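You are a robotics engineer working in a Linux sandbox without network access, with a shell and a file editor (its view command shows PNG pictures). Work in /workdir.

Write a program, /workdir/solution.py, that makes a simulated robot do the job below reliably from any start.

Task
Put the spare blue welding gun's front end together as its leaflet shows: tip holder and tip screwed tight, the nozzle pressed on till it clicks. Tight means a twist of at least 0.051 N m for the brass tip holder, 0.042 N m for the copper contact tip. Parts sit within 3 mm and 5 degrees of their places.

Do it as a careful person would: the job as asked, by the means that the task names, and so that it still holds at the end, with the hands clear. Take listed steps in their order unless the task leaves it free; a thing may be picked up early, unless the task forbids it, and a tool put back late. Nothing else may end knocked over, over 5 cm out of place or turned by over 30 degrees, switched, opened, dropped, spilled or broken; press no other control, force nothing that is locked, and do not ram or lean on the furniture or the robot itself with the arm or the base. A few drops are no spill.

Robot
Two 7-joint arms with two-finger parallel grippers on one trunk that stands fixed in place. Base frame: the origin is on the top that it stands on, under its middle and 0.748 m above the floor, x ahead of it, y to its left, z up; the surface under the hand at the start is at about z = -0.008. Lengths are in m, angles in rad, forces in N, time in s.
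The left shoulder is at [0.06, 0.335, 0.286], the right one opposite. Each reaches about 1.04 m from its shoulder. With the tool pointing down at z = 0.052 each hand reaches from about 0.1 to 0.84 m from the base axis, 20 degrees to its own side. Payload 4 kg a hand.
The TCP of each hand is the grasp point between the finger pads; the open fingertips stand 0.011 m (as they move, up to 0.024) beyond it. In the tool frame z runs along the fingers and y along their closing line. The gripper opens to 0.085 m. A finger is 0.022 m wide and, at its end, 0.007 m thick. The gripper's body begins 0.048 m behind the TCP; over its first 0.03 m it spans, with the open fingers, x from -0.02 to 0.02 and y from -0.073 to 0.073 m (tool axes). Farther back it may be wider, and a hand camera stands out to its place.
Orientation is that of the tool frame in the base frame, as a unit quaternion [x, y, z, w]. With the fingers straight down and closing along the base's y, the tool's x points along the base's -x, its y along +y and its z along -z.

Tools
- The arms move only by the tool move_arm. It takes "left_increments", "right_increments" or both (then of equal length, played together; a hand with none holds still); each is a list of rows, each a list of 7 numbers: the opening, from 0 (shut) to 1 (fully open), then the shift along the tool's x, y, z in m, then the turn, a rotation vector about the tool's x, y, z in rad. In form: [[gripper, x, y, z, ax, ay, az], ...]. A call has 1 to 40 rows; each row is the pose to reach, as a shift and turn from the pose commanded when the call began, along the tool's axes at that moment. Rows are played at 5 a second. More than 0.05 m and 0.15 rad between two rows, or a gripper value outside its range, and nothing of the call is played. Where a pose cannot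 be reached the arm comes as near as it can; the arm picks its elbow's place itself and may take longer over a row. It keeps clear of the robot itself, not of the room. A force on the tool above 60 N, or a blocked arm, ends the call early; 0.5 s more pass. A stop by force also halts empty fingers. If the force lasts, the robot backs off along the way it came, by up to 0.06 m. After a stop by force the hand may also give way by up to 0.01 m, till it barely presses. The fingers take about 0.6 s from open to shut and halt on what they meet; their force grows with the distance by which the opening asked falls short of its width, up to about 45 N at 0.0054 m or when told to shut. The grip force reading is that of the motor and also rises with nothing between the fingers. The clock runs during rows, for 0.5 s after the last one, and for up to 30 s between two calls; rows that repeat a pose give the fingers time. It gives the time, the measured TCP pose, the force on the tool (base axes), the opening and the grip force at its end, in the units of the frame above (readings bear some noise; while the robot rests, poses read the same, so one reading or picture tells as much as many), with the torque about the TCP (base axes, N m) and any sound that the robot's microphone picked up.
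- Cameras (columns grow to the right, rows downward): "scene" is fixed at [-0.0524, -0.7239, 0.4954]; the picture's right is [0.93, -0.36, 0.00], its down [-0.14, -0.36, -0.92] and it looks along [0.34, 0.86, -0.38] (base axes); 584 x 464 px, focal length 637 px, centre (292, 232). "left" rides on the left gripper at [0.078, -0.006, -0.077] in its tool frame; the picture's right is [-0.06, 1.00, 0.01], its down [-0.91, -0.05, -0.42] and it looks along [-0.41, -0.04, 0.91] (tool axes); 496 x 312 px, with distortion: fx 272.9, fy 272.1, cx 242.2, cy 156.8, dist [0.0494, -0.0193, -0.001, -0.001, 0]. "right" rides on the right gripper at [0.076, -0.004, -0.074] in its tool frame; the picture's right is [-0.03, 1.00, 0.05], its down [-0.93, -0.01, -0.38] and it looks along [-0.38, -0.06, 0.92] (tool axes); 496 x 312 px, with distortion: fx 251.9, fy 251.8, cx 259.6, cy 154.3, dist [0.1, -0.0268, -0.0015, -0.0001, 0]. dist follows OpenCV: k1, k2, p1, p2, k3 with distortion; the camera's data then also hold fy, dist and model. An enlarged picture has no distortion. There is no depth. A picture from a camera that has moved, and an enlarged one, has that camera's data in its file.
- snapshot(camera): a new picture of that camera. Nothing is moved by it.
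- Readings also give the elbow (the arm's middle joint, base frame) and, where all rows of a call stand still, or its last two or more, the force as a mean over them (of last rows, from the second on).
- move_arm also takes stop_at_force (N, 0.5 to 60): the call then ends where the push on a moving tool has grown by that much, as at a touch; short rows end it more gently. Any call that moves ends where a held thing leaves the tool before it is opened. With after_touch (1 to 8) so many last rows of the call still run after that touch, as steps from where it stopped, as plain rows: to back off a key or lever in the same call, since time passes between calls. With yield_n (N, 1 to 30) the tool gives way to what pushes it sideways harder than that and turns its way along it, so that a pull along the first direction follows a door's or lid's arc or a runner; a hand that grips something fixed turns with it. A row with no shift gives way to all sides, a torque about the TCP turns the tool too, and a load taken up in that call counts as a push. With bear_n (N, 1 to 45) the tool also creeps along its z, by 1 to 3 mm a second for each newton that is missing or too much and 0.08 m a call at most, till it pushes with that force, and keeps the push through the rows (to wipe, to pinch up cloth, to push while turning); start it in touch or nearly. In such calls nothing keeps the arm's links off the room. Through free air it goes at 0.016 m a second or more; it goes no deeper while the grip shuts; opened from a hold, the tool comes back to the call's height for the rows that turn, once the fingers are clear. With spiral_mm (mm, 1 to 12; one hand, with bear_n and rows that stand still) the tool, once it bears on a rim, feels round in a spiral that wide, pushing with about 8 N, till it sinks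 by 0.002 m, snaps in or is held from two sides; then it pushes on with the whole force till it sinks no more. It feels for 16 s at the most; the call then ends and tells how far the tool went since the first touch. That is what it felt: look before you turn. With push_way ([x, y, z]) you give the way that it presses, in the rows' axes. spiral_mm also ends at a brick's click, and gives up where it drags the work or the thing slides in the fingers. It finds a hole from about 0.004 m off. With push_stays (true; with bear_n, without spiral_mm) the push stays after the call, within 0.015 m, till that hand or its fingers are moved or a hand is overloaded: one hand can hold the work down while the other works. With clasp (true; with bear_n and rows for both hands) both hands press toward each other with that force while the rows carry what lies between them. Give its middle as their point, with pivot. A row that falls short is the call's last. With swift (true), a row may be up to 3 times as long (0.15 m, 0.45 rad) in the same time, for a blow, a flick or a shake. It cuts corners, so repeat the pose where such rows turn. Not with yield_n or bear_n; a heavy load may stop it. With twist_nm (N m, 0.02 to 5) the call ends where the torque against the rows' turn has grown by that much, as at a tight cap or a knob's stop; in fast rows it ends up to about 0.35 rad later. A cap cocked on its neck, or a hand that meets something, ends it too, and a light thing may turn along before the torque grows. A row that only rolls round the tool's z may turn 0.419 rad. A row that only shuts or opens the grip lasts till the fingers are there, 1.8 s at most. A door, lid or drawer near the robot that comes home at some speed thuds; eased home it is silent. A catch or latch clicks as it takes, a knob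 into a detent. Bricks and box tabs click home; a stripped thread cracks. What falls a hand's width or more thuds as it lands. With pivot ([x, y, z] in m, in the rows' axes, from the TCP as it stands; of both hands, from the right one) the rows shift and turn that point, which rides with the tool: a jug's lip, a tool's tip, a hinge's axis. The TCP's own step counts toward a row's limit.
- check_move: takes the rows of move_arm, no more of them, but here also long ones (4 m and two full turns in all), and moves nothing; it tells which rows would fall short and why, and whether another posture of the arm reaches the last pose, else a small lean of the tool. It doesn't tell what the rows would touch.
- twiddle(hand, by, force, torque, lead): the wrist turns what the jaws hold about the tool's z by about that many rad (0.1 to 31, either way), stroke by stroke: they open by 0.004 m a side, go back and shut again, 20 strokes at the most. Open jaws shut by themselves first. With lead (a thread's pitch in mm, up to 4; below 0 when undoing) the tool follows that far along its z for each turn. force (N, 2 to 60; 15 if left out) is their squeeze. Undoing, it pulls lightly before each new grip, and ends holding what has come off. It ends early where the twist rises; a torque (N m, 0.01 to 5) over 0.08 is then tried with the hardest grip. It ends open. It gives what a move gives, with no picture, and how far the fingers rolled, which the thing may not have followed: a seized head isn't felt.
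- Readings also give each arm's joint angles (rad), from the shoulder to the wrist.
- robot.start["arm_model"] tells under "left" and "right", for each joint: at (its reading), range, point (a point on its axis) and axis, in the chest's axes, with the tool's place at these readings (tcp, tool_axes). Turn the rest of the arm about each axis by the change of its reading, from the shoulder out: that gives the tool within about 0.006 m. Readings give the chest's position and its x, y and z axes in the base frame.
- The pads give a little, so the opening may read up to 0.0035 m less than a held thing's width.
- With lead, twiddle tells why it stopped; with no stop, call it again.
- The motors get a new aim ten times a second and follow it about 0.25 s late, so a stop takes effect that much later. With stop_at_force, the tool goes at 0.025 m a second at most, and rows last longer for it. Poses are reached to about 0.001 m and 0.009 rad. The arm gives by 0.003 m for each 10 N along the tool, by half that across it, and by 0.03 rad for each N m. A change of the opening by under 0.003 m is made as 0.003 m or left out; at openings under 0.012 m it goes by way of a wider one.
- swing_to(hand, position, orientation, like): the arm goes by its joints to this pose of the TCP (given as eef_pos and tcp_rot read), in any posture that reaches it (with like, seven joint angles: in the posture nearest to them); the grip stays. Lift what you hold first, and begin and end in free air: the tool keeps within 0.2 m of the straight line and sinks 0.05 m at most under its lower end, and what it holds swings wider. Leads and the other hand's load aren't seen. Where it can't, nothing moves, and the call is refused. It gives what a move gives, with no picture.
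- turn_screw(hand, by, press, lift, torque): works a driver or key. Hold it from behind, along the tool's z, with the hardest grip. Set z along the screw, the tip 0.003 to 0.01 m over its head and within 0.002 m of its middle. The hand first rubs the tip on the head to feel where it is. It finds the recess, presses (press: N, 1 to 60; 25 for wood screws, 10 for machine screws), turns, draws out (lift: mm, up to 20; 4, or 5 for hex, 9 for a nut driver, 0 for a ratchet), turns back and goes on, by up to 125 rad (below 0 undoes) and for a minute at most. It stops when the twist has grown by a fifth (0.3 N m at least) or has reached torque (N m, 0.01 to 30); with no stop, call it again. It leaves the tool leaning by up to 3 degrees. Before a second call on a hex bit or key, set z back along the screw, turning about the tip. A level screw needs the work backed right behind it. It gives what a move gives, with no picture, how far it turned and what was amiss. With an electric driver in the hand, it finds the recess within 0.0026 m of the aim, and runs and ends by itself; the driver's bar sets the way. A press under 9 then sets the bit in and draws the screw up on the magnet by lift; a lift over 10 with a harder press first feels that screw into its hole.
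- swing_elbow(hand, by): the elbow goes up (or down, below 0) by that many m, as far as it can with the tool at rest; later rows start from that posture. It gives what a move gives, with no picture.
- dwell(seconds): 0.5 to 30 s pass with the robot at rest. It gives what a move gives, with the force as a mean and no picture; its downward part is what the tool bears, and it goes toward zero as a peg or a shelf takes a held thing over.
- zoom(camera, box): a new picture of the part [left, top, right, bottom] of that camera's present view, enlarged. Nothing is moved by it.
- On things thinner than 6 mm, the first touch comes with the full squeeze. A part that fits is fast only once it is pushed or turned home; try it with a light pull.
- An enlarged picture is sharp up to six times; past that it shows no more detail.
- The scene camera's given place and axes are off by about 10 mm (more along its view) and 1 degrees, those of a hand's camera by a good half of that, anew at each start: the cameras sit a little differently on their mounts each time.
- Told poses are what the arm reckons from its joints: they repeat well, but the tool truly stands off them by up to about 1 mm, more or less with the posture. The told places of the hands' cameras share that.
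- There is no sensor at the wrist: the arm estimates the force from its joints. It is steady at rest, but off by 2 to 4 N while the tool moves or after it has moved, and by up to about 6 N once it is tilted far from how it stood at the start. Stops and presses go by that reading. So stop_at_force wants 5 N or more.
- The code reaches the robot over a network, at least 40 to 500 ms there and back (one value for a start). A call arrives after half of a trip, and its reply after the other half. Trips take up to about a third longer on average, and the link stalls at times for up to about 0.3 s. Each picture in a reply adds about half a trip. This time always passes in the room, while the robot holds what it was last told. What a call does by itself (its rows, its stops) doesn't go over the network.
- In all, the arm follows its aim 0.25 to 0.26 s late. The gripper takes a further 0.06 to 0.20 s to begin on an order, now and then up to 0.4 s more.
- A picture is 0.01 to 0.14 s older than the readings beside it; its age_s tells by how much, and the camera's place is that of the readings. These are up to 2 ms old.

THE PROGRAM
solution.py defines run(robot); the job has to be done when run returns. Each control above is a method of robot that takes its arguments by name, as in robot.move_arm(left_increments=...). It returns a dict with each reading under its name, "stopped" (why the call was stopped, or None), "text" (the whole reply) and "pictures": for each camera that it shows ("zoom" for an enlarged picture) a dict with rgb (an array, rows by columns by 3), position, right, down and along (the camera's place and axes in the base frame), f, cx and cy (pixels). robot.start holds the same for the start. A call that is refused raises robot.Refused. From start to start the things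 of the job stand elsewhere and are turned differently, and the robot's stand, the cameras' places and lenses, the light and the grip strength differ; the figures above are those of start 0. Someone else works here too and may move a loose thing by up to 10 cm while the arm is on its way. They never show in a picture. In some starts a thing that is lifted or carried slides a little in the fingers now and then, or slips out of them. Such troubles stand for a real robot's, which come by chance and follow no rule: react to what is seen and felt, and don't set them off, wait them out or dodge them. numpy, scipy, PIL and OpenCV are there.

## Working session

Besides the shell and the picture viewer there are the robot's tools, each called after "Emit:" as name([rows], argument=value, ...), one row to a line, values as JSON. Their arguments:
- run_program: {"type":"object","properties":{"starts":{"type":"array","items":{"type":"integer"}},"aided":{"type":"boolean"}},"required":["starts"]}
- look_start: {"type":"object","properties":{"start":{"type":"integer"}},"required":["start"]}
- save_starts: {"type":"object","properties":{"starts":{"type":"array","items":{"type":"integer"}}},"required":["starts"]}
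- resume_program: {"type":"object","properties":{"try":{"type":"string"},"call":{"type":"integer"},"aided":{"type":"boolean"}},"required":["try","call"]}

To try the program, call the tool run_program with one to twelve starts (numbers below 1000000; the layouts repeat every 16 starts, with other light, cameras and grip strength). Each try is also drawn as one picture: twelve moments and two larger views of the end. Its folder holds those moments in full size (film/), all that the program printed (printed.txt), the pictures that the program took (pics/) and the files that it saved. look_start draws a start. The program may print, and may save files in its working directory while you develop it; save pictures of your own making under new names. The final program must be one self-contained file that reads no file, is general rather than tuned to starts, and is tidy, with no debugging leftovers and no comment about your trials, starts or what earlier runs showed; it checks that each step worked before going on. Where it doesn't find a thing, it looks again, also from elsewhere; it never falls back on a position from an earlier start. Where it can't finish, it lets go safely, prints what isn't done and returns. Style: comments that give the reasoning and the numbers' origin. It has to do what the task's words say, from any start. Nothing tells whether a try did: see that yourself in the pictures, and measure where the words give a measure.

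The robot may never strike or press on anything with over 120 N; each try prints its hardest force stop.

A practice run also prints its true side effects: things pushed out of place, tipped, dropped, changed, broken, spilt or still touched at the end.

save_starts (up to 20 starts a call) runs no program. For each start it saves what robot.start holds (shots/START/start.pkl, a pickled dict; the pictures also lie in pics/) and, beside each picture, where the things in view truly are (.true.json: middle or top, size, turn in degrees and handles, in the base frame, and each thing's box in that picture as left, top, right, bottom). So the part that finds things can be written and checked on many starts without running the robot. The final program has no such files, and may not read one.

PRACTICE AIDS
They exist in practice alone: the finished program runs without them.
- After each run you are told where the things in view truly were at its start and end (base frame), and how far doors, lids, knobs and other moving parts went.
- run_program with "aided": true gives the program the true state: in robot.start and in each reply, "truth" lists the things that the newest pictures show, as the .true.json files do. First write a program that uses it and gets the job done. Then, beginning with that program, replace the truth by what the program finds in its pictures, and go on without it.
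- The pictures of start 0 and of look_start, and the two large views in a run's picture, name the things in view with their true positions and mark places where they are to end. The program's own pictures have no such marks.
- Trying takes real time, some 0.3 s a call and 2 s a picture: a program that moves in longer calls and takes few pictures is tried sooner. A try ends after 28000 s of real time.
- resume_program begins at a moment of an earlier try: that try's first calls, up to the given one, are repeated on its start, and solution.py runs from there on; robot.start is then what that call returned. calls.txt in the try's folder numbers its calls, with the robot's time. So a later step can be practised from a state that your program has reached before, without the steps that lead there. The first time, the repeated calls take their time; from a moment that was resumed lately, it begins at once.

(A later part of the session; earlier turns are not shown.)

```bash
cd /workdir && cat src/p4_bench* src/p5_gun*
```

```text
# ---------------------------------------------------------------- the bench
GRAZE = 1 * MM    # floors count as this much lower, since a fingertip may well brush them
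TALL = 0.12       # the tallest loose things of the kits next door


def balls(points, radius):
    """Obstacles are kept as rows of x, y, z and a radius."""
    return np.c_[points, np.broadcast_to(radius, len(points))]


def rod(start, end, radius):
    count = int(np.linalg.norm(np.subtract(end, start)) / (0.4 * radius)) + 2
    return balls(np.linspace(start, end, count), radius)


def skin(solid, pose):
    """Points all over a turned body, 3 mm apart or less."""
    heights = np.arange(solid.outer[0, 1], solid.height, 3 * MM)
    rims = np.vstack([solid.outer, solid.bore, np.c_[solid.radius_at(heights), heights]])
    points = rims[:, None, :1] * heading(np.arange(24) * np.pi / 12) + rims[:, None, 1:] * UP
    return pose.foot + points.reshape(-1, 3) @ frame_round(pose.axis).T


def apart_from(points, known):
    """The measured points that don't belong to a known surface. Their heights are half as good as their places."""
    return points[cKDTree(known * [1, 1, 0.5]).query(points * [1, 1, 0.5])[0] > 7 * MM]


@dataclass(frozen=True)
class Slab:
    """A flat block on the bench: the middle of its top, its turn and its half sides."""
    top: np.ndarray
    azimuth: float
    half: np.ndarray

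    def outside(self, points):
        """How far points lie beyond its sides, seen from above; below zero over it."""
        return (np.abs((points - self.top) @ turn(UP * self.azimuth))[..., :2] - self.half).max(-1)

    def shifted(self, shift):
        return replace(self, top=self.top + shift)

    def rim(self, count=100):
        corners = np.array([(1, 1, 0), (-1, 1, 0), (-1, -1, 0), (1, -1, 0), (1, 1, 0)]) * [*self.half, 0]
        corners = self.top + corners @ turn(UP * self.azimuth).T
        points = np.linspace(corners[:-1], corners[1:], count, endpoint=False)
        return points.reshape(-1, 3), np.tile(unit(np.diff(corners, axis=0)), (count, 1))

    def fitted(self, views):
        """The slab shifted onto the edges in these views, and the share of its rim that lies on edges."""
        def outline_of(x, view):
            points, tangents = Slab(self.top + x[:3], self.azimuth + x[3], self.half).rim()
            return points, tangents, lambda d: points + d[:3] + np.cross(UP * d[3], points - self.top)

        x, support = fit_edges(outline_of, views, [2 * MM, 2 * MM, 0.5 * MM, 0.01], np.array([2.5, 2, 1.5, 1.5]) * MM)
        return Slab(self.top + x[:3] * [1, 1, 0], self.azimuth + x[3], self.half), support

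    def surface(self):
        inner = grid(span(self.half[0] - 5 * MM, 9 * MM), span(self.half[1] - 5 * MM, 9 * MM), [0])
        return np.vstack([self.rim()[0], self.top + inner @ turn(UP * self.azimuth).T])


class Bench:
    """What has been seen: the gun, the board, the loose parts and whatever else stands about."""

    def __init__(self, neck, scale, handle):
        self.neck, self.scale = neck, scale
        self.level = neck.foot[2] - FLANGE_HEIGHT * scale
        # A bare wall shows no edges to measure. It rises some 0.44 m behind the gun, so the hands stop short of that.
        self.limit = neck.foot[0] + 0.37
        self.stack = NECK.scaled(scale)
        self.loose = [part.scaled(scale) for part in KIT]
        self.places, self.board = {}, None
        self.peg_solids = [peg.scaled(scale) for peg in (MIDDLE_PEG, PEG)]
        self.setbacks = {part: [] for part in self.loose}    # places where a part could not be had
        self.clutter, self.seen = np.zeros((0, 3)), np.zeros((0, 3))
        self.backward = unit((handle - neck.foot) * [1, 1, 0])
        # The search for the parts starts from the bench in front of the gun.
        self.middle = (neck.foot - 0.1 * self.backward) * [1, 1, 0] + UP * self.level

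        def at(back, down):
            return neck.foot + (self.backward * back - UP * down) * scale * MM

        # Swan neck, handle and clamp (mm back from the flange and down), and the plate that they stand on.
        self.gun = np.vstack([rod(at(0, 8), at(2, 17), 8 * MM), rod(at(2, 17), at(12, 29), 8 * MM),
                              rod(at(12, 29), at(50, 48), 8 * MM), rod(at(60, 53), at(142, 92), 22 * MM)])
        self.plate = Slab(at(67, 0) + UP * (PLATE_HEIGHT - FLANGE_HEIGHT) * scale, azimuth_of(self.backward),
                          np.array([88, 35]) * scale * MM)

    def floor_under(self, points, margin=0.0):
        """The height of whatever is there to stand on, with the slabs taken wider by margin."""
        floor = np.full(np.shape(points)[:-1], self.level)
        for slab in filter(None, (self.plate, self.board)):
            floor = np.where(slab.outside(points) < margin, slab.top[2], floor)
        return floor

    def rebase(self, part):
        """Take the floors' heights from a part just measured, since the arm's own error changes with its posture."""
        pose = self.places[part]
        rise = UP * (part.floor(pose) - self.floor_under(pose.at(part.solid.height / 2)))
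        if abs(self.level + rise[2] + FLANGE_HEIGHT * self.scale - self.neck.foot[2]) < 4 * MM:
            self.level, self.clutter = self.level + rise[2], self.clutter + rise
            self.plate, self.board = self.plate.shifted(rise), self.board and self.board.shifted(rise)

    def pegs(self):
        """Solid and pose of the board's pegs, three by three, but for those that a part stands on."""
        sites = grid(span(1, 1), span(1, 1), [0]) * PEG_PITCH * self.scale if self.board else ()
        pegs = [(self.peg_solids[bool(site.any())], Pose(self.board.top + turn(UP * self.board.azimuth) @ site, UP))
                for site in sites]
        feet = [pose.foot for pose in self.places.values() if pose.axis[2] > 0.7]
        return [peg for peg in pegs if all(np.linalg.norm((peg[1].foot - foot)[:2]) > 6 * MM for foot in feet)]

    def fit_pegs(self, views, reach, step):
        """Shift the board till its pegs lie on those in the views: a part may lie right against one."""
        shifts = grid(span(reach, step), span(reach, step), [0])
        scores = sum(np.maximum(outline_scores(solid, view, pose.foot + shifts, UP, step / 2), 0) / len(views)
                     for view in views for solid, pose in self.pegs())
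        note('pegs', scores.max(), shifts[scores.argmax()] * 1e3)
        if scores.max() > 0.2:
            self.board = self.board.shifted(shifts[scores.argmax()])

    def taken(self, point):
        """Whether a known part stands or lies at this point."""
        return any(np.linalg.norm((pose.at(height) - point)[:2]) < part.solid.radius
                   for part, pose in self.places.items() for height in np.linspace(0.2, 0.8, 4) * part.solid.height)

    def doubts(self, part, point):
        """After two setbacks at one place, the thing there may only look like the part."""
        return sum(np.linalg.norm(point - place) < 10 * MM for place in self.setbacks[part]) > 1

    def give_up(self, part, why):
        """Forget where a part is. Gives the trouble to raise."""
        self.setbacks[part].append(self.places.pop(part).at(part.solid.height / 2))
        return Lost(why, self.setbacks[part][-1])

    def lift(self, part):
        """A part has been gripped: forget its place, and the clutter that it made there."""
        self.clutter = apart_from(self.clutter, skin(part.solid, self.places.pop(part)))

    def take_in(self, views, replaced=TALL / 2, entered=TALL):
        """Forget the old clutter up to one height wherever all these views reach, and enter theirs up to another.

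        Tall things are easily missed in one look, so as a rule they are kept.
        """
        if not views:
            return
        spots = grid(np.arange(-0.1, 1, 0.02), span(1, 0.02), [0])
        for height in (self.level, self.level + TALL):
            spots = spots[in_all(views, spots + UP * height, 4)]
        self.seen = np.unique(np.vstack([self.seen, spots]), axis=0)
        stale = in_all(views, self.clutter, 30) & (self.clutter[:, 2] < self.level + replaced)
        fresh = edge_cloud(views, self.level)
        self.clutter = np.vstack([self.clutter[~stale], fresh[fresh[:, 2] < self.level + entered]])

    def strays(self):
        """The clutter's points that none of the known things accounts for."""
        # Heights scatter by 2 mm, and twice that on shadows and wood grain.
        floor = np.maximum(self.floor_under(self.clutter, 8 * MM), self.level + 2 * MM)
        points = self.clutter[self.clutter[:, 2] > floor + 3 * MM]
        # Edges that the gun hides in some of the views come out high over its plate.
        points = points[(self.plate.outside(points) > 15 * MM) | (points[:, 2] < self.level + TALL / 2)]
        known = [skin(self.stack, self.neck)] + [skin(part.solid, pose) for part, pose in self.places.items()]
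        points = apart_from(points, np.vstack(known))
        for solid, pose in self.pegs():
            points = points[np.linalg.norm(points - pose.foot, axis=1) > solid.height + 5 * MM]
        gaps = np.linalg.norm(points[:, None] - self.gun[:, :3], axis=2) - self.gun[:, 3]
        return points[gaps.min(1, initial=1) > 6 * MM]

    def unseen(self):
        """Posts as tall as a leaflet, where the bench ahead of the robot hasn't been looked at."""
        posts = grid(np.arange(0.2, 0.85, 0.06), span(0.9, 0.06), [0])
        if not len(self.seen):
            return np.zeros((0, 4))
        gap = cKDTree(self.seen).query(posts)[0]
        posts = posts[(gap > 0.06) & (gap < 0.2)]
        return balls(np.vstack([posts + UP * (self.level + z) for z in (0.04, 0.11, 0.18, 0.25)]), 0.04)

    def obstacles(self, without=None):
        """Everything in the way but one part; the stack on the neck is left out with without=NECK."""
        things = [skin(part.solid, pose) for part, pose in self.places.items() if part is not without]
        things += [skin(*peg) for peg in self.pegs()]
        things += [slab.surface() - UP * GRAZE for slab in filter(None, (self.plate, self.board))]
        if without is not NECK:
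            things.append(skin(self.stack, self.neck))
        # The cameras see less of the bench's width the higher up, so tall things count as wider.
        strays = self.strays()
        radius = 1 * MM + 0.12 * np.maximum(strays[:, 2] - self.level - 0.05, 0)
        return np.vstack([balls(np.vstack(things), 0.3 * MM), self.gun, balls(strays, radius), self.unseen()])


def bulk(hand, width, load=None):
    """The hand's boxes, and one more round the part that it holds."""
    if load is None:
        return hand.boxes(width)
    held = skin(load[0].solid, load[1])
    low, high = held.min(0), held.max(0)
    return np.vstack([hand.boxes(width), [low[0], high[0], low[1], high[1], high[2], 5 * MM]])


class Space:
    """Tells how much room a hand has among obstacles."""
    HAND_LENGTH = 0.37

    def __init__(self, obstacles, level, limit):
        self.points, self.radii = obstacles[:, :3].astype(np.float32), obstacles[:, 3]
        self.level, self.limit = level, limit

    def room(self, boxes, position, rotation, margin=0.0):
        """The tightest gap of any box less the margin, as a share of the room wished for that box."""
        x, y, z = rotation.T.astype(np.float32) @ (self.points - position.astype(np.float32)).T
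        reach = self.radii + margin + 20 * MM
        near = (z < boxes[:, 4].max() + reach) & (np.abs(y) < 0.085 + reach) & (np.abs(x - 0.02) < 0.085 + reach)
        near &= z > -self.HAND_LENGTH - reach
        x, y, z = x[near], y[near], z[near]
        x0, x1, y0, y1, front, wish = boxes.T[..., None]
        beyond = np.maximum([np.maximum(x0 - x, x - x1), np.maximum(y0 - y, y - y1), z - front], 0)
        gaps = (np.sqrt((beyond ** 2).sum(0)) - self.radii[near]).min(1, initial=1, keepdims=True)
        for (a, b, c), height in ((rotation[2], position[2] - self.level), (-rotation[0], self.limit - position[0])):
            lowest = np.minimum(a * x0, a * x1) + np.minimum(b * y0, b * y1) + np.minimum(c * front, -c * self.HAND_LENGTH)
            gaps = np.minimum(gaps, height + lowest)
        return float(((gaps - margin) / wish).min())

    def clears_forearm(self, hand, joints):
        elbow, _, wrist = hand.forward(joints)[2][3:6]
        tall = self.points[:, 2] + self.radii > min(elbow[2], wrist[2]) - 0.07
        offsets, along = self.points[tall] - wrist, elbow - wrist
        offsets = offsets - np.clip(offsets @ along / (along @ along), 0, 1)[:, None] * along
        return bool((np.linalg.norm(offsets, axis=1) - self.radii[tall] > 0.06).all())


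class Arms:
    """Both hands. One works at a time, while the other waits out at its side."""
    HIGH = 0.36    # TCP height that clears the leaflets, the tallest things here (under 0.29 m)

    def __init__(self, robot):
        self.link = Link(robot)
        self.hands = [Hand(self.link, 'left'), Hand(self.link, 'right')]
        self.bench, self.at_work = None, list(self.hands)

    def other(self, hand):
        return self.hands[hand is self.hands[0]]

    @staticmethod
    def waiting_pose(hand):
        side = np.sign(hand.shoulder[1])
        return hand.shoulder * [1, 1, 0] + 0.38 * heading(side * 1.1) + UP * 0.42, tool_frame(side * 1.1)

    def space(self, hand, without=None):
        """The bench with the robot itself: this arm's base, the waiting arm, and the post and its clamp."""
        own, other = hand.shoulder, self.other(hand).shoulder
        fixed = [rod(own * [1, 1, 0], own, 0.068), rod(other * [1, 1, 0], other + UP * 0.4, 0.068),
                 rod([0, 0, 0], [0, 0, 0.05], 0.058), rod([0, 0, 0.08], [0.05, 0, 0.08], 0.036),
                 rod([0, 0, 0.1], [-0.1, 0, 0.7], 0.03)]
        things = self.bench.obstacles(without)
        things = things[np.linalg.norm(things[:, None, :2] - [own[:2], other[:2]], axis=2).min(1) > 0.06]
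        return Space(np.vstack([things, *fixed]), self.bench.level - GRAZE, self.bench.limit + 0.02)

    def withdraw(self, hand):
        self.travel(hand, *self.waiting_pose(hand), alone=False)
        self.at_work = [other for other in self.at_work if other is not hand]

    def travel(self, hand, position, rotation, opening=None, alone=True):
        """Up, across and down to a pose, no higher than the things in between call for."""
        if alone:
            if self.other(hand) in self.at_work:
                self.withdraw(self.other(hand))
            self.at_work = [hand]
        if opening is not None:
            hand.move(opening=opening, hold=3)
        hand.denied.append((position, rotation))
        try:
            up, first, last = self.route(hand, position, rotation)
            if np.linalg.norm(up - hand.aim[0]) > 2 * MM:
                hand.move(up, hand.forward(first)[1], hold=0)
            hand.swing(last)
            hand.move(position, rotation)
        except Lost:
            hand.denied.pop()
            raise
        if np.linalg.norm(hand.pose[0] - position) > 5 * MM:
            raise Trouble('the arm fell short of its goal')
        hand.denied.pop()

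    def route(self, hand, position, rotation):
        """The place to rise to, the joint angles there, and those over the goal to swing to."""
        goal = hand.posture(position, rotation, 0.0)
        if goal is None:
            raise Trouble('the place is out of reach')
        if self.bench is None:
            return hand.aim[0], None, goal
        ends = (*hand.aim, hand.reading('joint angles'), -0.2), (position, rotation, goal, 0.0)
        space, boxes = self.space(hand), bulk(hand, max(hand.opening, hand.width), hand.load)
        lowest, options = min(hand.aim[0][2], position[2]), []
        for height in np.arange(lowest, max(lowest, self.HIGH + 0.08) + 0.01, 0.03):
            (up, first, leaving), (over, last, arriving) = (self.way_up(hand, space, boxes, *end, height) for end in ends)
            if first is None or last is None:
                continue
            across = 1.0
            stages = hand.stages(first, last)
            for joints in np.vstack([np.linspace(a, b, int(np.abs(b - a).max() / 0.06) + 2) for a, b in zip(stages, stages[1:])]):
                place, axes = hand.forward(joints)[:2]
                # Room to spare for a part that slides in the fingers, and more in mid swing.
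                spare = 10 * MM + 0.12 * min(np.linalg.norm(place - up), np.linalg.norm(place - over), 0.2)
                across = min(across, space.room(boxes, place, axes, spare) if space.clears_forearm(hand, joints) else -9)
            options.append((min(across, 0) + min(leaving, 0) + min(arriving, 0), height, up, first, last))
            if across > 0:
                break
        if not options:
            raise Trouble('the arm finds no way there')
        if max(options, key=lambda option: option[:2])[0] < 0: note('TIGHT ROUTE', *max(options, key=lambda option: option[:2])[:2], across, leaving, arriving)
        return max(options, key=lambda option: option[:2])[2:]

    @staticmethod
    def way_up(hand, space, boxes, position, rotation, joints, margin, height):
        """The roomiest way from a pose to that height: slanting from or to the shoulder, along the fingers, or straight up.

        Gives the place and the joint angles at its top, and the room along it.
        """
        rise, best = max(height - position[2], 0), (position, None, -np.inf)
        outward = unit((position - WRIST * rotation[:, 2] - hand.shoulder) * [1, 1, 0])
        for slant in (0.6 * outward, -1.2 * outward, -0.6 * outward, rotation[:, 2] / min(rotation[2, 2], -0.6), UP):
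            top = position + rise * np.array([slant[0], slant[1], 1])
            raised = hand.posture(top, rotation, margin, joints)
            if raised is not None:
                room = min(space.room(boxes, place, rotation) for place in np.linspace(top, position, int(rise / 0.02) + 1))
                if min(room, 1) >= best[2]:
                    best = top, raised, min(room, 1)
        return best

    def views_round(self, hand, target, reach):
        """Pictures of a target from where the hand is and from up to two places beside, for depth. It comes back."""
        home, rotation = hand.aim
        space, boxes = self.space(hand), bulk(hand, hand.width, hand.load)
        wanted, views = min(space.room(boxes, home, rotation), 1), []
        for shift in np.array([(-30, 40, 0), (-30, -40, 0), (0, 40, -10), (0, -40, -10), (-45, 0, -10),
                               (0, 25, -30), (0, -25, -30), (30, 0, 0), (0, 0, -50)]):
            place = home + rotation @ shift * MM
            way = np.vstack([np.linspace(hand.aim[0], place, 5), np.linspace(place, home, 4)])
            if (len(views) < 2 and hand.posture(place, rotation, 0.03) is not None
                    and all(space.room(boxes, point, rotation) >= 0.9 * wanted for point in way)):
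                hand.move(place, hold=2)
                views.append(hand.look(target, reach))
        hand.move(home, hold=2)
        return [hand.look(target, reach), *views]

# ---------------------------------------------------------------- finding the gun

def blue_patches(view):
    """Middle and direction of each blue patch that is about as large as the gun's handle (110 x 35 mm)."""
    blue = view.tints[..., 2] + view.tints[..., 1] / 2 < -0.35
    # The clamp's strap cuts the handle in two, so pieces up to 30 mm apart count as one.
    gap = int(30 * MM * view.f / view.position[2]) | 1
    labels, count = ndimage.label(cv2.dilate(blue.astype(np.uint8), np.ones((gap, gap), np.uint8)))
    for label in range(1, count + 1):
        points = view.on_level(np.argwhere(blue & (labels == label))[:, ::-1], 0.05)
        if len(points) > 60:
            spreads, directions = np.linalg.eigh(np.cov(points.T))
            if 12 * MM < np.sqrt(spreads[2]) < 60 * MM and 5 * MM < np.sqrt(spreads[1]) < 25 * MM:
                yield points.mean(0), directions[:, 2]


def look_down(arms, spot, reach, azimuth=0.0, spread=60 * MM, high=Arms.HIGH):
    """Four views of a spot from high up: first the one from over it, where the hand stays, and three from round it."""
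    shifts = np.vstack([spread * heading(0.4 + np.arange(3) * 2 * np.pi / 3), np.zeros(3)])
    hands = sorted(arms.hands, key=lambda hand: abs(hand.shoulder[1] - spot[1]) - 0.4 * (hand in arms.at_work))
    limit = arms.bench.limit if arms.bench else 0.6
    for pitch, hand in product((0, 0.25, -0.25, 0.45, -0.45, -0.65), hands):
        rotation = turn([0, pitch, 0]) @ tool_frame(azimuth)
        middle = hand.stand_off(spot, rotation, high + 0.08 - spot[2], row=-0.25) * [1, 1, 0] + UP * high
        # With the wrist right over the shoulder, a small step would whip the whole arm round.
        aside = np.linalg.norm((middle - WRIST * rotation[:, 2] - hand.shoulder)[:2]) > spread + 0.12
        front = middle[0] + spread + max(0.11, 0.08 - WRIST * rotation[0, 2])
        if aside and front < limit and all(hand.posture(middle + shift, rotation, 0.2) is not None for shift in shifts):
            arms.travel(hand, middle + shifts[0], rotation)
            views = []
            for shift in shifts:
                hand.move(middle + shift, opening=FULL_OPENING, step=40 * MM, hold=2)
                views.insert(0, hand.look(spot, reach, fingers=False))
            return views
    return []


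def neck_beside(arms, handle, direction):
    """Look for the brass neck off either end of a blue patch.

    Gives its rough pose, the kit's rough size, the handle's place and the views, or None.
    """
    views = look_down(arms, handle + UP * 0.05, 0.12, (azimuth_of(direction) % np.pi) - np.pi / 2, 80 * MM)
    if not views:
        return None
    handle, direction = min(blue_patches(views[0]), key=lambda patch: np.linalg.norm(patch[0] - handle),
                            default=(handle, direction))
    places = grid(np.r_[-150:-55:2.5, 57.5:151:2.5], span(35, 2.5), [95, 105, 115, 125]) * MM
    feet = handle * [1, 1, 0] + places @ turn(UP * azimuth_of(direction)).T
    scores = np.mean([outline_scores(NECK, view, feet, UP, 1.2 * MM) for view in views], 0)
    found = []
    for index in peaks(feet, scores, 10 * MM, 6):
        for size in (0.93, 1.0, 1.07):
            near = feet[index] + UP * NECK.height / 2 + grid(span(3, 0.75), span(3, 0.75), span(10, 2)) * MM
            found.append((*best_pose(NECK.scaled(size), views, near, [UP], 0.5 * MM), size))
    pose, score, size = max(found, key=lambda entry: entry[1])
    note('neck rough', pose.foot, score, size)
    return (pose, size, handle, views) if score > 0.25 else None


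def find_gun(arms):
    """Calibrate both cameras, then try the blue things in view. The leaflet with its prints stands farthest."""
    uncalibrated, tried = list(arms.hands), []
    for ahead, aside, azimuth in ((0.36, 0.25, 0.0), (0.30, 0.42, 0.4), (0.48, 0.2, -0.3)):
        patches = []
        for hand in arms.hands:
            side = np.sign(hand.shoulder[1])
            arms.travel(hand, np.array([ahead, side * aside, 0.38]), tool_frame(side * azimuth, 0.08), alone=False)
            if hand in uncalibrated and hand.calibrate():
                uncalibrated.remove(hand)
            patches += blue_patches(hand.look(hand.pose[0] * [1, 1, 0], 1.0))
        arms.at_work = list(arms.hands)
        if uncalibrated:
            continue
        tried.clear()
        for handle, direction in sorted(patches, key=lambda patch: np.hypot(patch[0][0], 0.4 * patch[0][1])):
            if all(np.linalg.norm(handle - other) > 0.04 for other in tried):
                tried.append(handle)
                found = neck_beside(arms, handle, direction)
                if found:
                    return found
    raise Trouble('the cameras did not find the finger pads' if uncalibrated else 'the blue gun was not found')


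def measure_gun(arms):
    """Find the gun and measure its neck from close by. Gives the bench and the hand best placed to work there."""
    neck, size, handle, overview = find_gun(arms)
    arms.bench = rough = Bench(neck, size, handle)
    # Wide looks for tall things, as far round the gun as the hand and the forearm may get.
    side = np.sign(arms.at_work[0].shoulder[1])
    for ahead, aside in ((0.15, 0.26), (-0.06, 0.26), (-0.06, -0.26), (0.15, -0.26)):
        spot = neck.foot + [ahead, side * aside, -TALL / 2]
        rough.take_in(look_down(arms, spot, 1.0, high=arms.HIGH + 0.1), entered=arms.HIGH)
    # The arms are at their most nimble about 0.47 m from the shoulder, half way through their reach.
    hand = min(arms.hands, key=lambda hand: max(abs(np.linalg.norm((place - hand.shoulder)[:2]) - 0.47)
                                                for place in (neck.foot, rough.middle)))
    rotation = tool_frame(azimuth_of(neck.foot - hand.shoulder))
    arms.travel(hand, neck.at(0.1) + 15 * MM * rotation[:, 0], rotation, opening=FULL_OPENING)
    views = arms.views_round(hand, neck.at(20 * MM), 30 * MM)
    near = neck.at(NECK.height / 2) + grid(span(4, 0.8), span(4, 0.8), span(12, 1)) * MM
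    neck, _, size = max(((*best_pose(NECK.scaled(size), views, near, [UP], 0.4 * MM), size)
                         for size in 1 + span(0.12, 0.02)), key=lambda entry: entry[1])
    neck, factor, support = fit_solid(NECK.scaled(size), views, neck, size=0.03)
    note('neck', neck.foot, size * factor, support)
    if support < 0.35:
        raise Trouble("the gun's neck could not be measured")
    arms.bench = Bench(neck, size * factor, handle)
    arms.bench.clutter, arms.bench.seen = rough.clutter, rough.seen
    arms.bench.take_in(overview)
    return arms.bench, hand
```

```bash
cd /workdir && cat src/p6_survey* src/p7_grasp*
```

```text
# ---------------------------------------------------------------- surveying the bench

def edge_cloud(views, level):
    """Points in space on the edges that all views agree on, found by trying level after level."""
    def texture(view):
        image = np.log(view.rgb.astype(np.float32) + 20)
        return cv2.GaussianBlur(image, (0, 0), 1.0) - cv2.GaussianBlur(image, (0, 0), 3.0)

    first, textures = views[0], [texture(view) for view in views]
    gx, gy = first.slopes
    strength = np.sqrt((gx * gx + gy * gy).sum(2))
    ridge = (strength >= cv2.dilate(strength, np.ones((1, 3)))) | (strength >= cv2.dilate(strength, np.ones((3, 1))))
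    # A faint edge near a strong one, such as a thing's shadow, would be given that one's height.
    edge = ridge & (strength > 6) & (strength > 0.7 * cv2.dilate(strength, np.ones((5, 5))))
    edge &= strength > 0.35 * cv2.dilate(strength, np.ones((21, 21)))
    # Even steps in 1 / distance are even steps in the picture; these are a third of a pixel.
    nearness = 1 / (first.position[2] - level + 0.012), 1 / 0.22
    heights = first.position[2] - 1 / np.arange(*nearness, 1 / (3 * first.f * np.linalg.norm(views[1].position - first.position)))
    corners = (grid([0, 1], [0, 1]) * first.size).astype(np.float32)
    energy = cv2.blur(np.abs(textures[0]).sum(2), (7, 7))[edge]
    misfits = []
    for height in heights:
        total = 0
        for view, other in zip(views[1:], textures[1:]):
            warp = cv2.getPerspectiveTransform(view.project(first.on_level(corners, height)).astype(np.float32), corners)
            total = total + cv2.absdiff(cv2.warpPerspective(other, warp, tuple(first.size)), textures[0])
        misfits.append(cv2.blur(cv2.transform(total, np.ones((1, 3))), (7, 7))[edge] / (energy * (len(views) - 1)))
    misfits = np.array(misfits)
    best, least = misfits.argmin(0), misfits.min(0)
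    rival = np.where(np.abs(np.arange(len(heights))[:, None] - best) > 8, misfits, np.inf).min(0)
    # A tall thing stands against another background in each view, so its edges match less well.
    leeway = np.where(heights[best] > level + TALL / 2, 1.25, 1.0)
    sure = (least < 0.6 * leeway) & (least < 0.65 * leeway * rival)
    points = first.on_level(np.argwhere(edge)[:, ::-1], heights[best])
    # Chance matches come alone; a true edge has company within a few pixels and steps.
    marks = np.c_[np.argwhere(edge), best][sure]
    points = points[sure][cKDTree(marks).query_ball_point(marks, 4.5, return_length=True) >= 6]
    points = points[points[:, 2] > level + 4 * MM]
    cell = np.where(points[:, 2:] > level + 0.07, 12 * MM, 3 * MM)
    return points[np.unique(np.round(points / cell) * cell, axis=0, return_index=True)[1]]


def find_board(views, bench):
    """The square board that the picture's edges suit best, and the share of its rim that is on edges."""
    height, half = bench.level + BOARD_HEIGHT * bench.scale, np.full(2, BOARD_SIDE * bench.scale / 2)
    middle = views[0].on_level(views[0].size / 2, height)
    step, options = half[0] / 50, []
    steps = span(0.21, step)
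    for azimuth in np.radians(np.arange(0, 90, 1.5)):
        frame = turn(UP * azimuth)
        places = (middle + grid(steps, steps, [0]) @ frame.T).reshape(len(steps), len(steps), 3)
        along = views[0].agreement(views[0].project(places), views[0].normals(middle, frame[:, 0]), 1.5)
        sides = [np.roll(cv2.blur(np.maximum(sign * along, 0), size), shift, axis)
                 for sign, size, axis in ((1, (1, 101), 1), (-1, (101, 1), 0)) for shift in (-50, 50)]
        # Roots, so that four faint sides beat two glaring ones.
        score = np.sqrt(np.maximum(sides, 0)).mean(0)[50:-50, 50:-50]
        options.append((score.max(), Slab(places[50:-50, 50:-50].reshape(-1, 3)[score.argmax()], azimuth, half)))
    return max(options, key=lambda option: option[0])[1].fitted(views)


def lying_axes(solid, azimuths):
    """The axes of a solid on its side: it tips till its middle is lowest."""
    rise = min(span(0.25, 0.005), key=solid.middle_height)
    return heading(azimuths) * np.sqrt(1 - rise ** 2) + UP * rise


def busy_pixels(view):
    """Every other pixel that has edges of several directions round it; bare wood and straight rims have none."""
    field = view.edge_field(0.5)
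    strength = np.linalg.norm(field, axis=2, keepdims=True)
    blur = 7 * MM * view.pixels_per_metre(view.on_level(view.size / 2, 0))
    near = cv2.GaussianBlur(np.dstack([strength, field]) * strength, (0, 0), blur)
    uv = grid(np.arange(8, view.size[0] - 8, 2), np.arange(8, view.size[1] - 8, 2))
    return uv[sample(near[..., 0] - np.hypot(near[..., 1], near[..., 2]), uv) > 0.015]


def likeness(part, view):
    """Two maps: how well each pixel's colour suits the part (0 to 1), and how much it counts. Glare tells nothing."""
    low, high = np.array(part.colour).T
    excess = np.maximum(np.maximum(low - view.tints, view.tints - high), 0) / [0.2, 0.07, 0.08]
    suits = np.exp(-(excess ** 2).sum(2) / 2)
    glare = (view.rgb.max(2) > 215) | (view.tints[..., 0] > 1.1)
    return np.dstack([suits, np.maximum(suits, ~glare)]).astype(np.float32)


def colour_share(colours, uv):
    """The share of these pixel places (the last axis but one) that have the colour, by the maps of likeness."""
    suits, counts = np.moveaxis(sample(colours, uv).mean(-2), -1, 0)
    return suits / np.maximum(counts, 0.5)


def stands_out(solid, view, colours, pose):
    """The share of the part's colour on a solid at this pose, and by how much that is more than just beside it."""
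    uv = view.project(skin(solid, pose))
    outward = heading(np.arange(24) * np.pi / 12)[:, :2]
    beside = uv[(uv @ outward.T).argmax(0)] + outward * 3 * MM * view.pixels_per_metre(pose.foot)
    share = colour_share(colours, view.project(solid.wall(pose)))
    return share, max(share - colour_share(colours, beside), 0)


def rim_score(solid, view, pose):
    """How well a solid's rims lie on edges. Its flanks are left out: they don't show a slide along them."""
    points, tangents = solid.placed_outline(pose, view.position)
    points, tangents = (a[np.abs(tangents @ pose.axis) < 0.5] for a in (points, tangents))
    blur = 0.15 * MM * view.pixels_per_metre(pose.foot)
    return view.agreement(view.project(points), view.normals(points, tangents), blur).mean()


def inner_edges(solid, view, pose):
    """How well the rims that lie inside the solid's silhouette are seen; 1 where there are hardly any."""
    points, tangents = solid.placed_outline(pose, view.position)
    uv, pixels = view.project(points), view.pixels_per_metre(pose.foot)
    sides = ConvexHull(uv).equations
    inner = (uv @ sides[:, :2].T + sides[:, 2]).max(1) < -1.5 * MM * pixels
    seen = view.agreement(uv, view.normals(points, tangents), 0.3 * MM * pixels)
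    return seen[inner].mean() if inner.mean() > 0.2 else 1.0


def passes_for(part, view, pose):
    """Whether the thing at this pose in an enlarged view has the part's outline, colour and finish."""
    solid, points = part.solid, part.solid.wall(pose)
    outline = outline_scores(solid, view, pose.foot[None], pose.axis, 0.3 * MM)[0]
    uv = view.project(solid.crown(pose) if part.ceramic else points)
    colour = colour_share(likeness(part, view), uv)
    note('confirm', part.name, 0, outline, colour, inner_edges(solid, view, pose), pose.at(solid.height / 2), pose.axis, truth_gap(part, pose))
    lightness = sample(view.tints[..., 0], uv)
    # Any disc or slot of the right size has a tube's silhouette, but not its rims and its bore.
    rimmed = not len(solid.bore) or min(inner_edges(solid, view, pose), rim_score(solid, view, pose)) > 0.23
    if part.ceramic:
        # Its lit side is evenly white, where steel of the same size has glints and dark streaks.
        return rimmed and outline > 0.33 and colour > 0.7 and np.ptp(np.percentile(lightness, [15, 85])) < 0.2
    if part.coiled:
        # Its slanting ends blur its rims, and any grey block has its colour; the coils on its near side give it away.
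        tangents = unit(np.cross(pose.axis, points - pose.foot))
        facing = np.cross(tangents, pose.axis) @ unit(view.position - pose.foot)
        coils = view.agreement(uv, view.normals(points, tangents), 0.6 * MM * view.pixels_per_metre(pose.foot))
        coils = coils[facing > facing.max() - 0.5].mean()
        return ((rimmed or abs(pose.axis[2]) < 0.3) and outline > 0.28 and colour > 0.6 and coils * colour > 0.3
                and np.median(lightness) < part.colour[0][1])
    return rimmed and outline > 0.33 and colour > 0.45


def sightings(part, views, bench):
    """Poses in which these views may show the part, standing or lying, each with a score, the best first."""
    solid, first, found = part.solid, views[0], []
    colours = [likeness(part, view) for view in views]
    uv = busy_pixels(first)
    uv = uv[sample(cv2.blur(colours[0][..., 0], (21, 21)), uv) > 0.1]
    floors = bench.level + np.array([0, PLATE_HEIGHT, BOARD_HEIGHT]) * bench.scale
    lying = lying_axes(solid, np.radians(np.arange(0, 180 if part.reversible else 360, 12)))
    standing = np.array([UP] if part.reversible or part.sunk else [UP, -UP])
    for axes, sunk in ((standing, part.sunk), (lying, 0)) if len(uv) else ():
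        heights = floors + solid.middle_height(axes[0, 2]) - sunk
        middles, scores = first.on_level(uv, heights.mean()), []
        for axis in axes:
            feet = middles - axis * solid.height / 2
            walls = first.project(feet[:, None] + solid.wall(Pose(np.zeros(3), axis))[::5])
            scores.append((outline_scores(solid, first, feet, axis, 0.9 * MM) + 0.1) * colour_share(colours[0], walls))
        scores = np.array(scores)
        # One view can't tell on which floor a thing is, nor a flat ring from a tall one; all four can.
        for index in peaks(middles, scores.max(0), 6 * MM, 12):
            near = np.vstack([first.on_level(uv[index] + grid(span(3, 0.75), span(3, 0.75)), z) for z in heights])
            turned = axes if axes is standing else turn(UP * span(0.14, 0.07)[:, None]) @ axes[scores[:, index].argmax()]
            pose, score = best_pose(solid, views, near, turned, 0.4 * MM)
            share, contrast = np.mean([stands_out(solid, *seen, pose) for seen in zip(views, colours)], 0)
            found.append(((score + 0.2 * contrast) * share, pose))
    return sorted(found, key=lambda sighting: -sighting[0])


def refine(solid, views, pose, shifts, tilt):
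    """Search round a pose, coarsely and then finely. Gives the best pose and its score.

    A body on a flat floor either stands or lies, so another slant has to fit clearly better to be believed.
    """
    def resting(axis, reach, step):
        if abs(pose.axis[2]) > 0.7:
            return [UP * np.sign(pose.axis[2])]
        # A ring about as long as it is wide has much the same silhouette when it lies crosswise.
        turns = [0, np.pi / 2] if solid.height < 2.3 * solid.radius else [0]
        return lying_axes(solid, azimuth_of(axis) + grid(turns, span(reach, step / 2)).sum(1))

    options = []
    for axes_round, merit in ((resting, 1.15), (axes_near, 1.0))[:2 if tilt else 1]:
        rough, _ = best_pose(solid, views, pose.at(solid.height / 2) + shifts, axes_round(pose.axis, tilt, 0.15), 0.6 * MM)
        near = rough.at(solid.height / 2) + grid(span(1.2, 0.4), span(1.2, 0.4), span(2.4, 0.6)) * MM
        fine, score = best_pose(solid, views, near, axes_round(rough.axis, 0.1, 0.05), 0.2 * MM)
        options.append((merit * score, fine, score))
    return max(options, key=lambda option: option[0])[1:]


def scan(arms, spot, azimuth=0.0, afresh=False):
    """Look down on a spot and enter the clutter, the board and the missing parts there on the bench.

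    afresh: something has moved, so what was known of the parts in view no longer counts.
    """
    bench = arms.bench
    views = look_down(arms, spot * [1, 1, 0] + UP * bench.level, 0.135, azimuth)
    if not views:
        return
    bench.take_in(views, replaced=TALL if afresh else TALL / 2)
    if bench.board is None or afresh:
        board, support = find_board(views, bench)
        if support * views[0].shows(board.rim()[0]).mean() > 0.52:
            bench.board = board
            bench.fit_pegs(views, 20 * MM, 0.8 * MM)
    hand = arms.at_work[0]
    for part, pose in list(bench.places.items()):
        if afresh and in_all(views, pose.foot, 25):
            del bench.places[part]
            confirm(part, [pose], views, hand, bench)
    # The spring has no colour of its own and passes for any ring, so it gets what the others leave.
    for part in sorted(bench.loose, key=lambda part: part.coiled):
        poses = [] if part in bench.places else [pose for score, pose in sightings(part, views, bench) if score > 0.13]
        middles = np.reshape([pose.at(part.solid.height / 2) for pose in poses], (-1, 3))
        ranks = [-np.inf if bench.taken(middle) or bench.doubts(part, middle) else -k for k, middle in enumerate(middles)]
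        for index in peaks(middles, ranks, 10 * MM, 4):
            there = np.flatnonzero(np.linalg.norm((middles - middles[index])[:, :2], axis=1) < 10 * MM)
            if confirm(part, [poses[k] for k in there[:3]], views, hand, bench):
                break


def confirm(part, poses, views, hand, bench):
    """Enlarge a place where a part may be in one of these poses, and enter it if it bears the closer look."""
    solid = part.solid
    middle = poses[0].at(solid.height / 2)
    close = hand.look(middle, 30 * MM + solid.height / 3)
    sight = frame_round(unit(middle - close.position)).T * MM
    if part.coiled:
        # From afar, the glints on its coils hide which way it lies.
        lying = lying_axes(solid, np.arange(48) * np.pi / 24)
        poses = [*poses, best_pose(solid, [close], middle + grid(span(3, 0.75), span(3, 0.75), [0]) @ sight, lying, 0.4 * MM)[0]]
    shifts = grid(span(2, 1), span(2, 1), span(6, 2)) @ sight
    pose, _ = max((refine(solid, [close, close, *views[1:]], pose, shifts, 0.45) for pose in poses), key=lambda fit: fit[1])
    if passes_for(part, close, pose) and part.floor(pose) > bench.level - 7 * MM:
        bench.places[part] = pose
    return part in bench.places


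# ---------------------------------------------------------------- choosing a grip
# The fingers always close along a level line. A part that is held by its sides then has its axis in
# the tool's x-z plane, and some lean of the tool sets it upright, whether it stood or lay before.

PAD = grid([-11, 11], [0], [-13, 24.2]) * MM    # its corners, in the tool frame
LEANS = np.radians([0, 8, -8, 18, -18, 28, -28, 38, -38, 48, 58])    # any more, and camera or wrist meet the bench
CLEARANCE = 4 * MM     # between each open pad and the part
LIFT = 22 * MM         # straight up, this frees the nozzle from its 16 mm peg and the tip from its hole
STAND_BACK = 50 * MM   # from the grip, along the fingers, for the last look at a part
DETOUR = 3.0           # the cost of a grip that doesn't serve at the neck, so that the part must be taken twice


@dataclass(frozen=True, eq=False)
class Grasp:
    hand: Hand
    position: np.ndarray
    rotation: np.ndarray
    pose: Pose         # of the part, counted from the end that is to go onto the neck first
    width: float       # of the part between the pads, once they have turned it flat against them
    breadth: float     # of the part between the pads as it lies
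    opening: float
    direct: bool       # whether the part can go onto the neck in this grip

    def hover(self, part):
        """The TCP's place with the fingertips well short of the part."""
        nearest = ((skin(part.solid, self.pose) - self.position) @ self.rotation[:, 2]).min()
        return self.position - self.rotation[:, 2] * (STAND_BACK + max(10 * MM - nearest, 0))


def pad_reach(held):
    """The height, on a held part, of the pads' lowest corner."""
    return ((PAD - held.foot) @ held.axis).min()


def release_height(part, held):
    """Where on the neck a part is let go. Pads that reach beyond a ring stop short of the one below."""
    return part.seat + part.proud + max(1.5 * MM - pad_reach(held), 0)


def upright_lean(axis):
    """The lean of the tool that sets this axis (in the tool frame) upright."""
    return np.arctan2(axis[0], -axis[2])


def resting_lean(part, axis):
    """The tool's lean for setting down a part with this axis in the tool frame, and by how much it will tip when let go."""
    if abs(axis[1]) > 0.7:
        return 0.0, 0.0
    slant = np.arccos(lying_axes(part.solid, 0.0)[2])
    leans = (upright_lean(axis) + np.array([slant, -slant] + [0] * (not part.sunk)) + np.pi) % (2 * np.pi) - np.pi
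    possible = np.clip(leans, LEANS.min(), LEANS.max())
    return min(zip(possible, np.abs(leans - possible)), key=lambda option: 0.1 * abs(option[0]) + option[1])


def detour(part, axis):
    return DETOUR + 3 * resting_lean(part, axis)[1]


def holds(part, axis, stretch):
    """Poses of a part with this axis in which the pads hold that stretch of its side, or else its ends.

    Each comes with a cost that is near 0 for a firm, central hold.
    """
    if stretch:
        length, centre = stretch[1] - stretch[0], np.mean(stretch)
        contacts = np.linspace(-length / 2, length / 2, 40)[:, None] * axis
    else:
        radius, centre = part.solid.outer[[0, -1], 0].min() - 0.5 * MM, part.solid.height / 2
        contacts, length = heading(np.arange(40) * np.pi / 20) @ frame_round(axis).T * radius, 2 * radius
    middles = grid(span(14, 2), [0], np.arange(6, 34, 1.0)) * MM
    x, _, z = np.moveaxis(middles[:, None] + contacts, 2, 0)
    # A contact counts from 1 mm inside the pad's border, and fully from 4 mm.
    inside = np.minimum(11 * MM - np.abs(x), 24 * MM - z)
    gripped = np.clip((inside - 1 * MM) / (3 * MM), 0, 1).mean(1) * length
    costs = 4 * MM / np.clip(gripped, 1 * MM, 18 * MM) + 1.5 * (gripped < 2.3 * MM)
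    costs += 15 * np.abs(middles[:, 0]) - 2 * middles[:, 2]
    options = [(costs[k], Pose(middles[k] - axis * centre, axis)) for k in np.flatnonzero(gripped > 1.2 * MM)]
    return [option for option in options if stretch != part.flank or pad_reach(option[1]) >= part.keep]


def crowding(room):
    """The cost of having only this share of the room wished; it rises steeply where the hand may brush something."""
    return 2.5 * (1 - room) ** 2 + 8 * max(0.3 - room, 0) if room > 0.03 else np.inf


def strain(hand, space, positions, rotation):
    """A cost for working at these places that grows toward the joints' limits; infinite out of reach."""
    postures = [hand.posture(position, rotation) for position in positions]
    if any(joints is None or not space.clears_forearm(hand, joints) for joints in postures):
        return np.inf
    if any(np.linalg.norm(positions[-1] - place) < 0.04 and np.abs(rotation - axes).max() < 0.15 for place, axes in hand.denied):
        return np.inf
    postures = np.array(postures)
    spare = np.minimum(postures - hand.limits[:, 0], hand.limits[:, 1] - postures).min()
    # With the wrist straight, its first and last joints line up and a small move needs a large turn of both.
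    # With the elbow nearly straight, no reach is left for rising or stepping aside.
    spare = min(spare, np.abs(postures[:, 5]).min(), np.abs(postures[:, 3]).min() - 0.6)
    # A joint that sweeps more than a half turn between two of the places would have to pass its limit.
    sweep = np.ptp(postures, axis=0).max()
    return 2 * max(0.3 - spare, 0) + 0.04 * np.abs(postures[0, [4, 6]]).sum() + (0.2 * sweep if sweep < np.pi else np.inf)


def viewing_place(neck, stack, rotation, front):
    """The TCP's place from which the camera sees a stack past the hand, which reaches that far beyond the TCP."""
    depth = front + abs(rotation[2, 2]) * stack.height / 2 + stack.radius + 20 * MM
    return neck.at(stack.height / 2) - rotation @ [(5 + 20 * max(rotation[2, 0], 0)) * MM, 0, depth]


def plan_mounting(arms, hand, part, held):
    """The cost and the tool's azimuth of the best way to put a part, held like that, on the neck."""
    bench, lean, best = arms.bench, upright_lean(held.axis), (np.inf, None)
    space, boxes = arms.space(hand, without=NECK), bulk(hand, 2 * part.solid.radius, (part, held))
    for azimuth in np.arange(24) * np.pi / 12 if abs(lean) < 1.9 else ():
        rotation = tool_frame(azimuth, lean)
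        places = [bench.neck.at(height) - rotation @ held.foot
                  for height in (release_height(part, held), bench.stack.height + 15 * MM)]
        places.append(viewing_place(bench.neck, bench.stack, rotation, boxes[-1, 4]))
        room = min(space.room(hand.boxes(2 * (part.solid.radius + CLEARANCE)), place, rotation) for place in places)
        room = min(room, space.room(boxes, places[-1], rotation))
        cost = 0.25 * abs(lean) + max(1 - room, 0)
        if room > 0.3 and cost < best[0]:
            best = min(best, (cost + strain(hand, space, places, rotation), azimuth), key=lambda option: option[0])
    return best


def grasp_options(part, pose, hands, settled):
    """Ways to grip a part, whatever stands round it: a cost, the firmest grasp of that kind, and the TCP's place."""
    solid, floor = part.solid, part.floor(pose)
    ways_up = [pose, Pose(pose.at(solid.height), -pose.axis)][:1 + (part.reversible and pose.axis[2] < 0.7)]
    azimuths = azimuth_of(pose.axis) + np.arange(24) * np.pi / 12
    for azimuth, lean, way, stretch in product(azimuths, LEANS, ways_up, {part.flank, part.widest, ()}):
        rotation = tool_frame(azimuth, lean)
        axis = way.axis @ rotation
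        along, across = abs(axis[1]), np.hypot(axis[0], axis[2])
        skew, width = (along, 2 * solid.radius_at(np.mean(stretch))) if stretch else (across, solid.height)
        if skew > 0.3 or width > FULL_OPENING / 2:
            continue
        grips = [(cost, way.foot - rotation @ held.foot) for cost, held in holds(part, axis, stretch)]
        grips = [(cost, position) for cost, position in grips if position[2] + (PAD @ rotation[2]).min() > floor]
        direct = stretch == part.flank
        base = 0.25 * abs(lean) + 3 * skew + (0 if direct else detour(part, axis))
        for (rank, hand), clearance in product(enumerate(hands if grips else ()), (CLEARANCE, CLEARANCE / 2)):
            breadth = 2 * solid.radius * across + solid.height * along
            firmest = min(grips, key=lambda grip: grip[0])[1]
            grasp = Grasp(hand, firmest, rotation, way, width, breadth, breadth + 2 * clearance, direct)
            anew = settled is not None and (rank or np.linalg.norm(turn_vector(settled.T @ rotation)) > 0.13)
            for cost, position in grips:
                yield base + 0.15 * rank + 0.6 * (clearance < CLEARANCE) + 0.4 * anew + cost, grasp, position


def plan_grasp(arms, part, pose, hands, settled=None):
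    """The best grasp of a part, or None. Of the hands, the first is preferred; so is the rotation settled on before."""
    spaces = {hand: arms.space(hand, without=part) for hand in hands}
    mountings, efforts, least, best = {}, {}, np.inf, None
    # The costs that take long to work out are added only for options that may still win.
    for cost, grasp, position in sorted(grasp_options(part, pose, hands, settled), key=lambda option: option[0]):
        if cost >= least:
            break
        hand, rotation, space = grasp.hand, grasp.rotation, spaces[grasp.hand]
        if grasp not in efforts:
            held = grasp.pose.seen_from(grasp.position, rotation)
            key = grasp.direct and (hand, round(upright_lean(held.axis) / 0.1))
            if key not in mountings:
                mounting = plan_mounting(arms, hand, part, held)[0] if grasp.direct else 0
                mountings[key] = mounting if mounting < DETOUR else detour(part, held.axis)
            efforts[grasp] = mountings[key], strain(hand, space, [grasp.position, grasp.hover(part)], rotation)
        cost += sum(efforts[grasp])
        boxes, room = hand.boxes(grasp.opening, grasp.width) if cost < least else None, 1.0
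        for place in (position, position + UP * LIFT):
            if cost + crowding(room) < least:
                room = min(room, space.room(boxes, place, rotation))
        if cost + crowding(room) < least:
            least = cost + crowding(room)
            best = replace(grasp, position=position, direct=grasp.direct and efforts[grasp][0] < DETOUR)
            noted = room
    if best: note('grasp', part.name, best.hand.name, 'cost', least, 'room', noted, 'w', best.width, best.opening, 'az', azimuth_of(best.rotation[:, 0]), 'lean', np.arcsin(best.rotation[2, 0]), 'mid', (pose.at(part.solid.height / 2) - best.position) @ best.rotation * 1e3, best.direct)
    return best


def plan_overhead(arms, height):
    """The hand and the upright rotation that suit work on the neck up to that height best."""
    neck, options = arms.bench.neck, []
    for hand in arms.hands:
        rotation = tool_frame(azimuth_of(neck.foot - hand.shoulder))
        cost = strain(hand, arms.space(hand), [neck.at(height - 0.04), neck.at(height)], rotation)
        options.append((cost + 0.5 * (hand not in arms.at_work), hand, rotation))
    return min(options, key=lambda option: option[0])[1:]


def free_places(arms, hand):
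    """Poses of the TCP, best first, that set the held part on bare bench."""
    bench, (part, held) = arms.bench, hand.load
    space, boxes = arms.space(hand), hand.boxes(hand.width + 2.5 * CLEARANCE)
    # The hand grows wider toward the wrist, so the taller a thing is, the farther it has to be.
    reaches = space.radii + 0.5 * np.minimum(space.points[:, 2] - bench.level, 0.14)
    gaps = np.array([(np.linalg.norm(space.points[:, :2] - spot[:2], axis=1) - reaches).min() for spot in bench.seen])
    merits = np.minimum(gaps, 0.06) - 0.1 * np.linalg.norm(bench.seen - bench.middle, axis=1) - (bench.seen[:, 0] < 0.12)
    lean = resting_lean(part, held.axis)[0]
    for index, swivel in product(peaks(bench.seen, merits, 0.05, 8), np.radians([0, 45, -45, 90, -90, 135, -135, 180])):
        spot = bench.seen[index] + UP * bench.level
        rotation = tool_frame(azimuth_of(spot - hand.shoulder) + swivel, lean)
        middle = spot + UP * part.solid.middle_height((rotation @ held.axis)[2])
        position = middle - rotation @ held.at(part.solid.height / 2)
        # Pads that reach lower than the part stop at the bench, and leave it that little way to settle.
        position[2] = max(position[2], bench.level + 1 * MM - (PAD @ rotation[2]).min())
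        if (gaps[index] > 5 * MM + part.solid.height / 2 and space.room(boxes, position + UP * 5 * MM, rotation) > 0.8
                and strain(hand, space, [position, position + UP * 0.06], rotation) < 0.4):
            yield position, rotation
```

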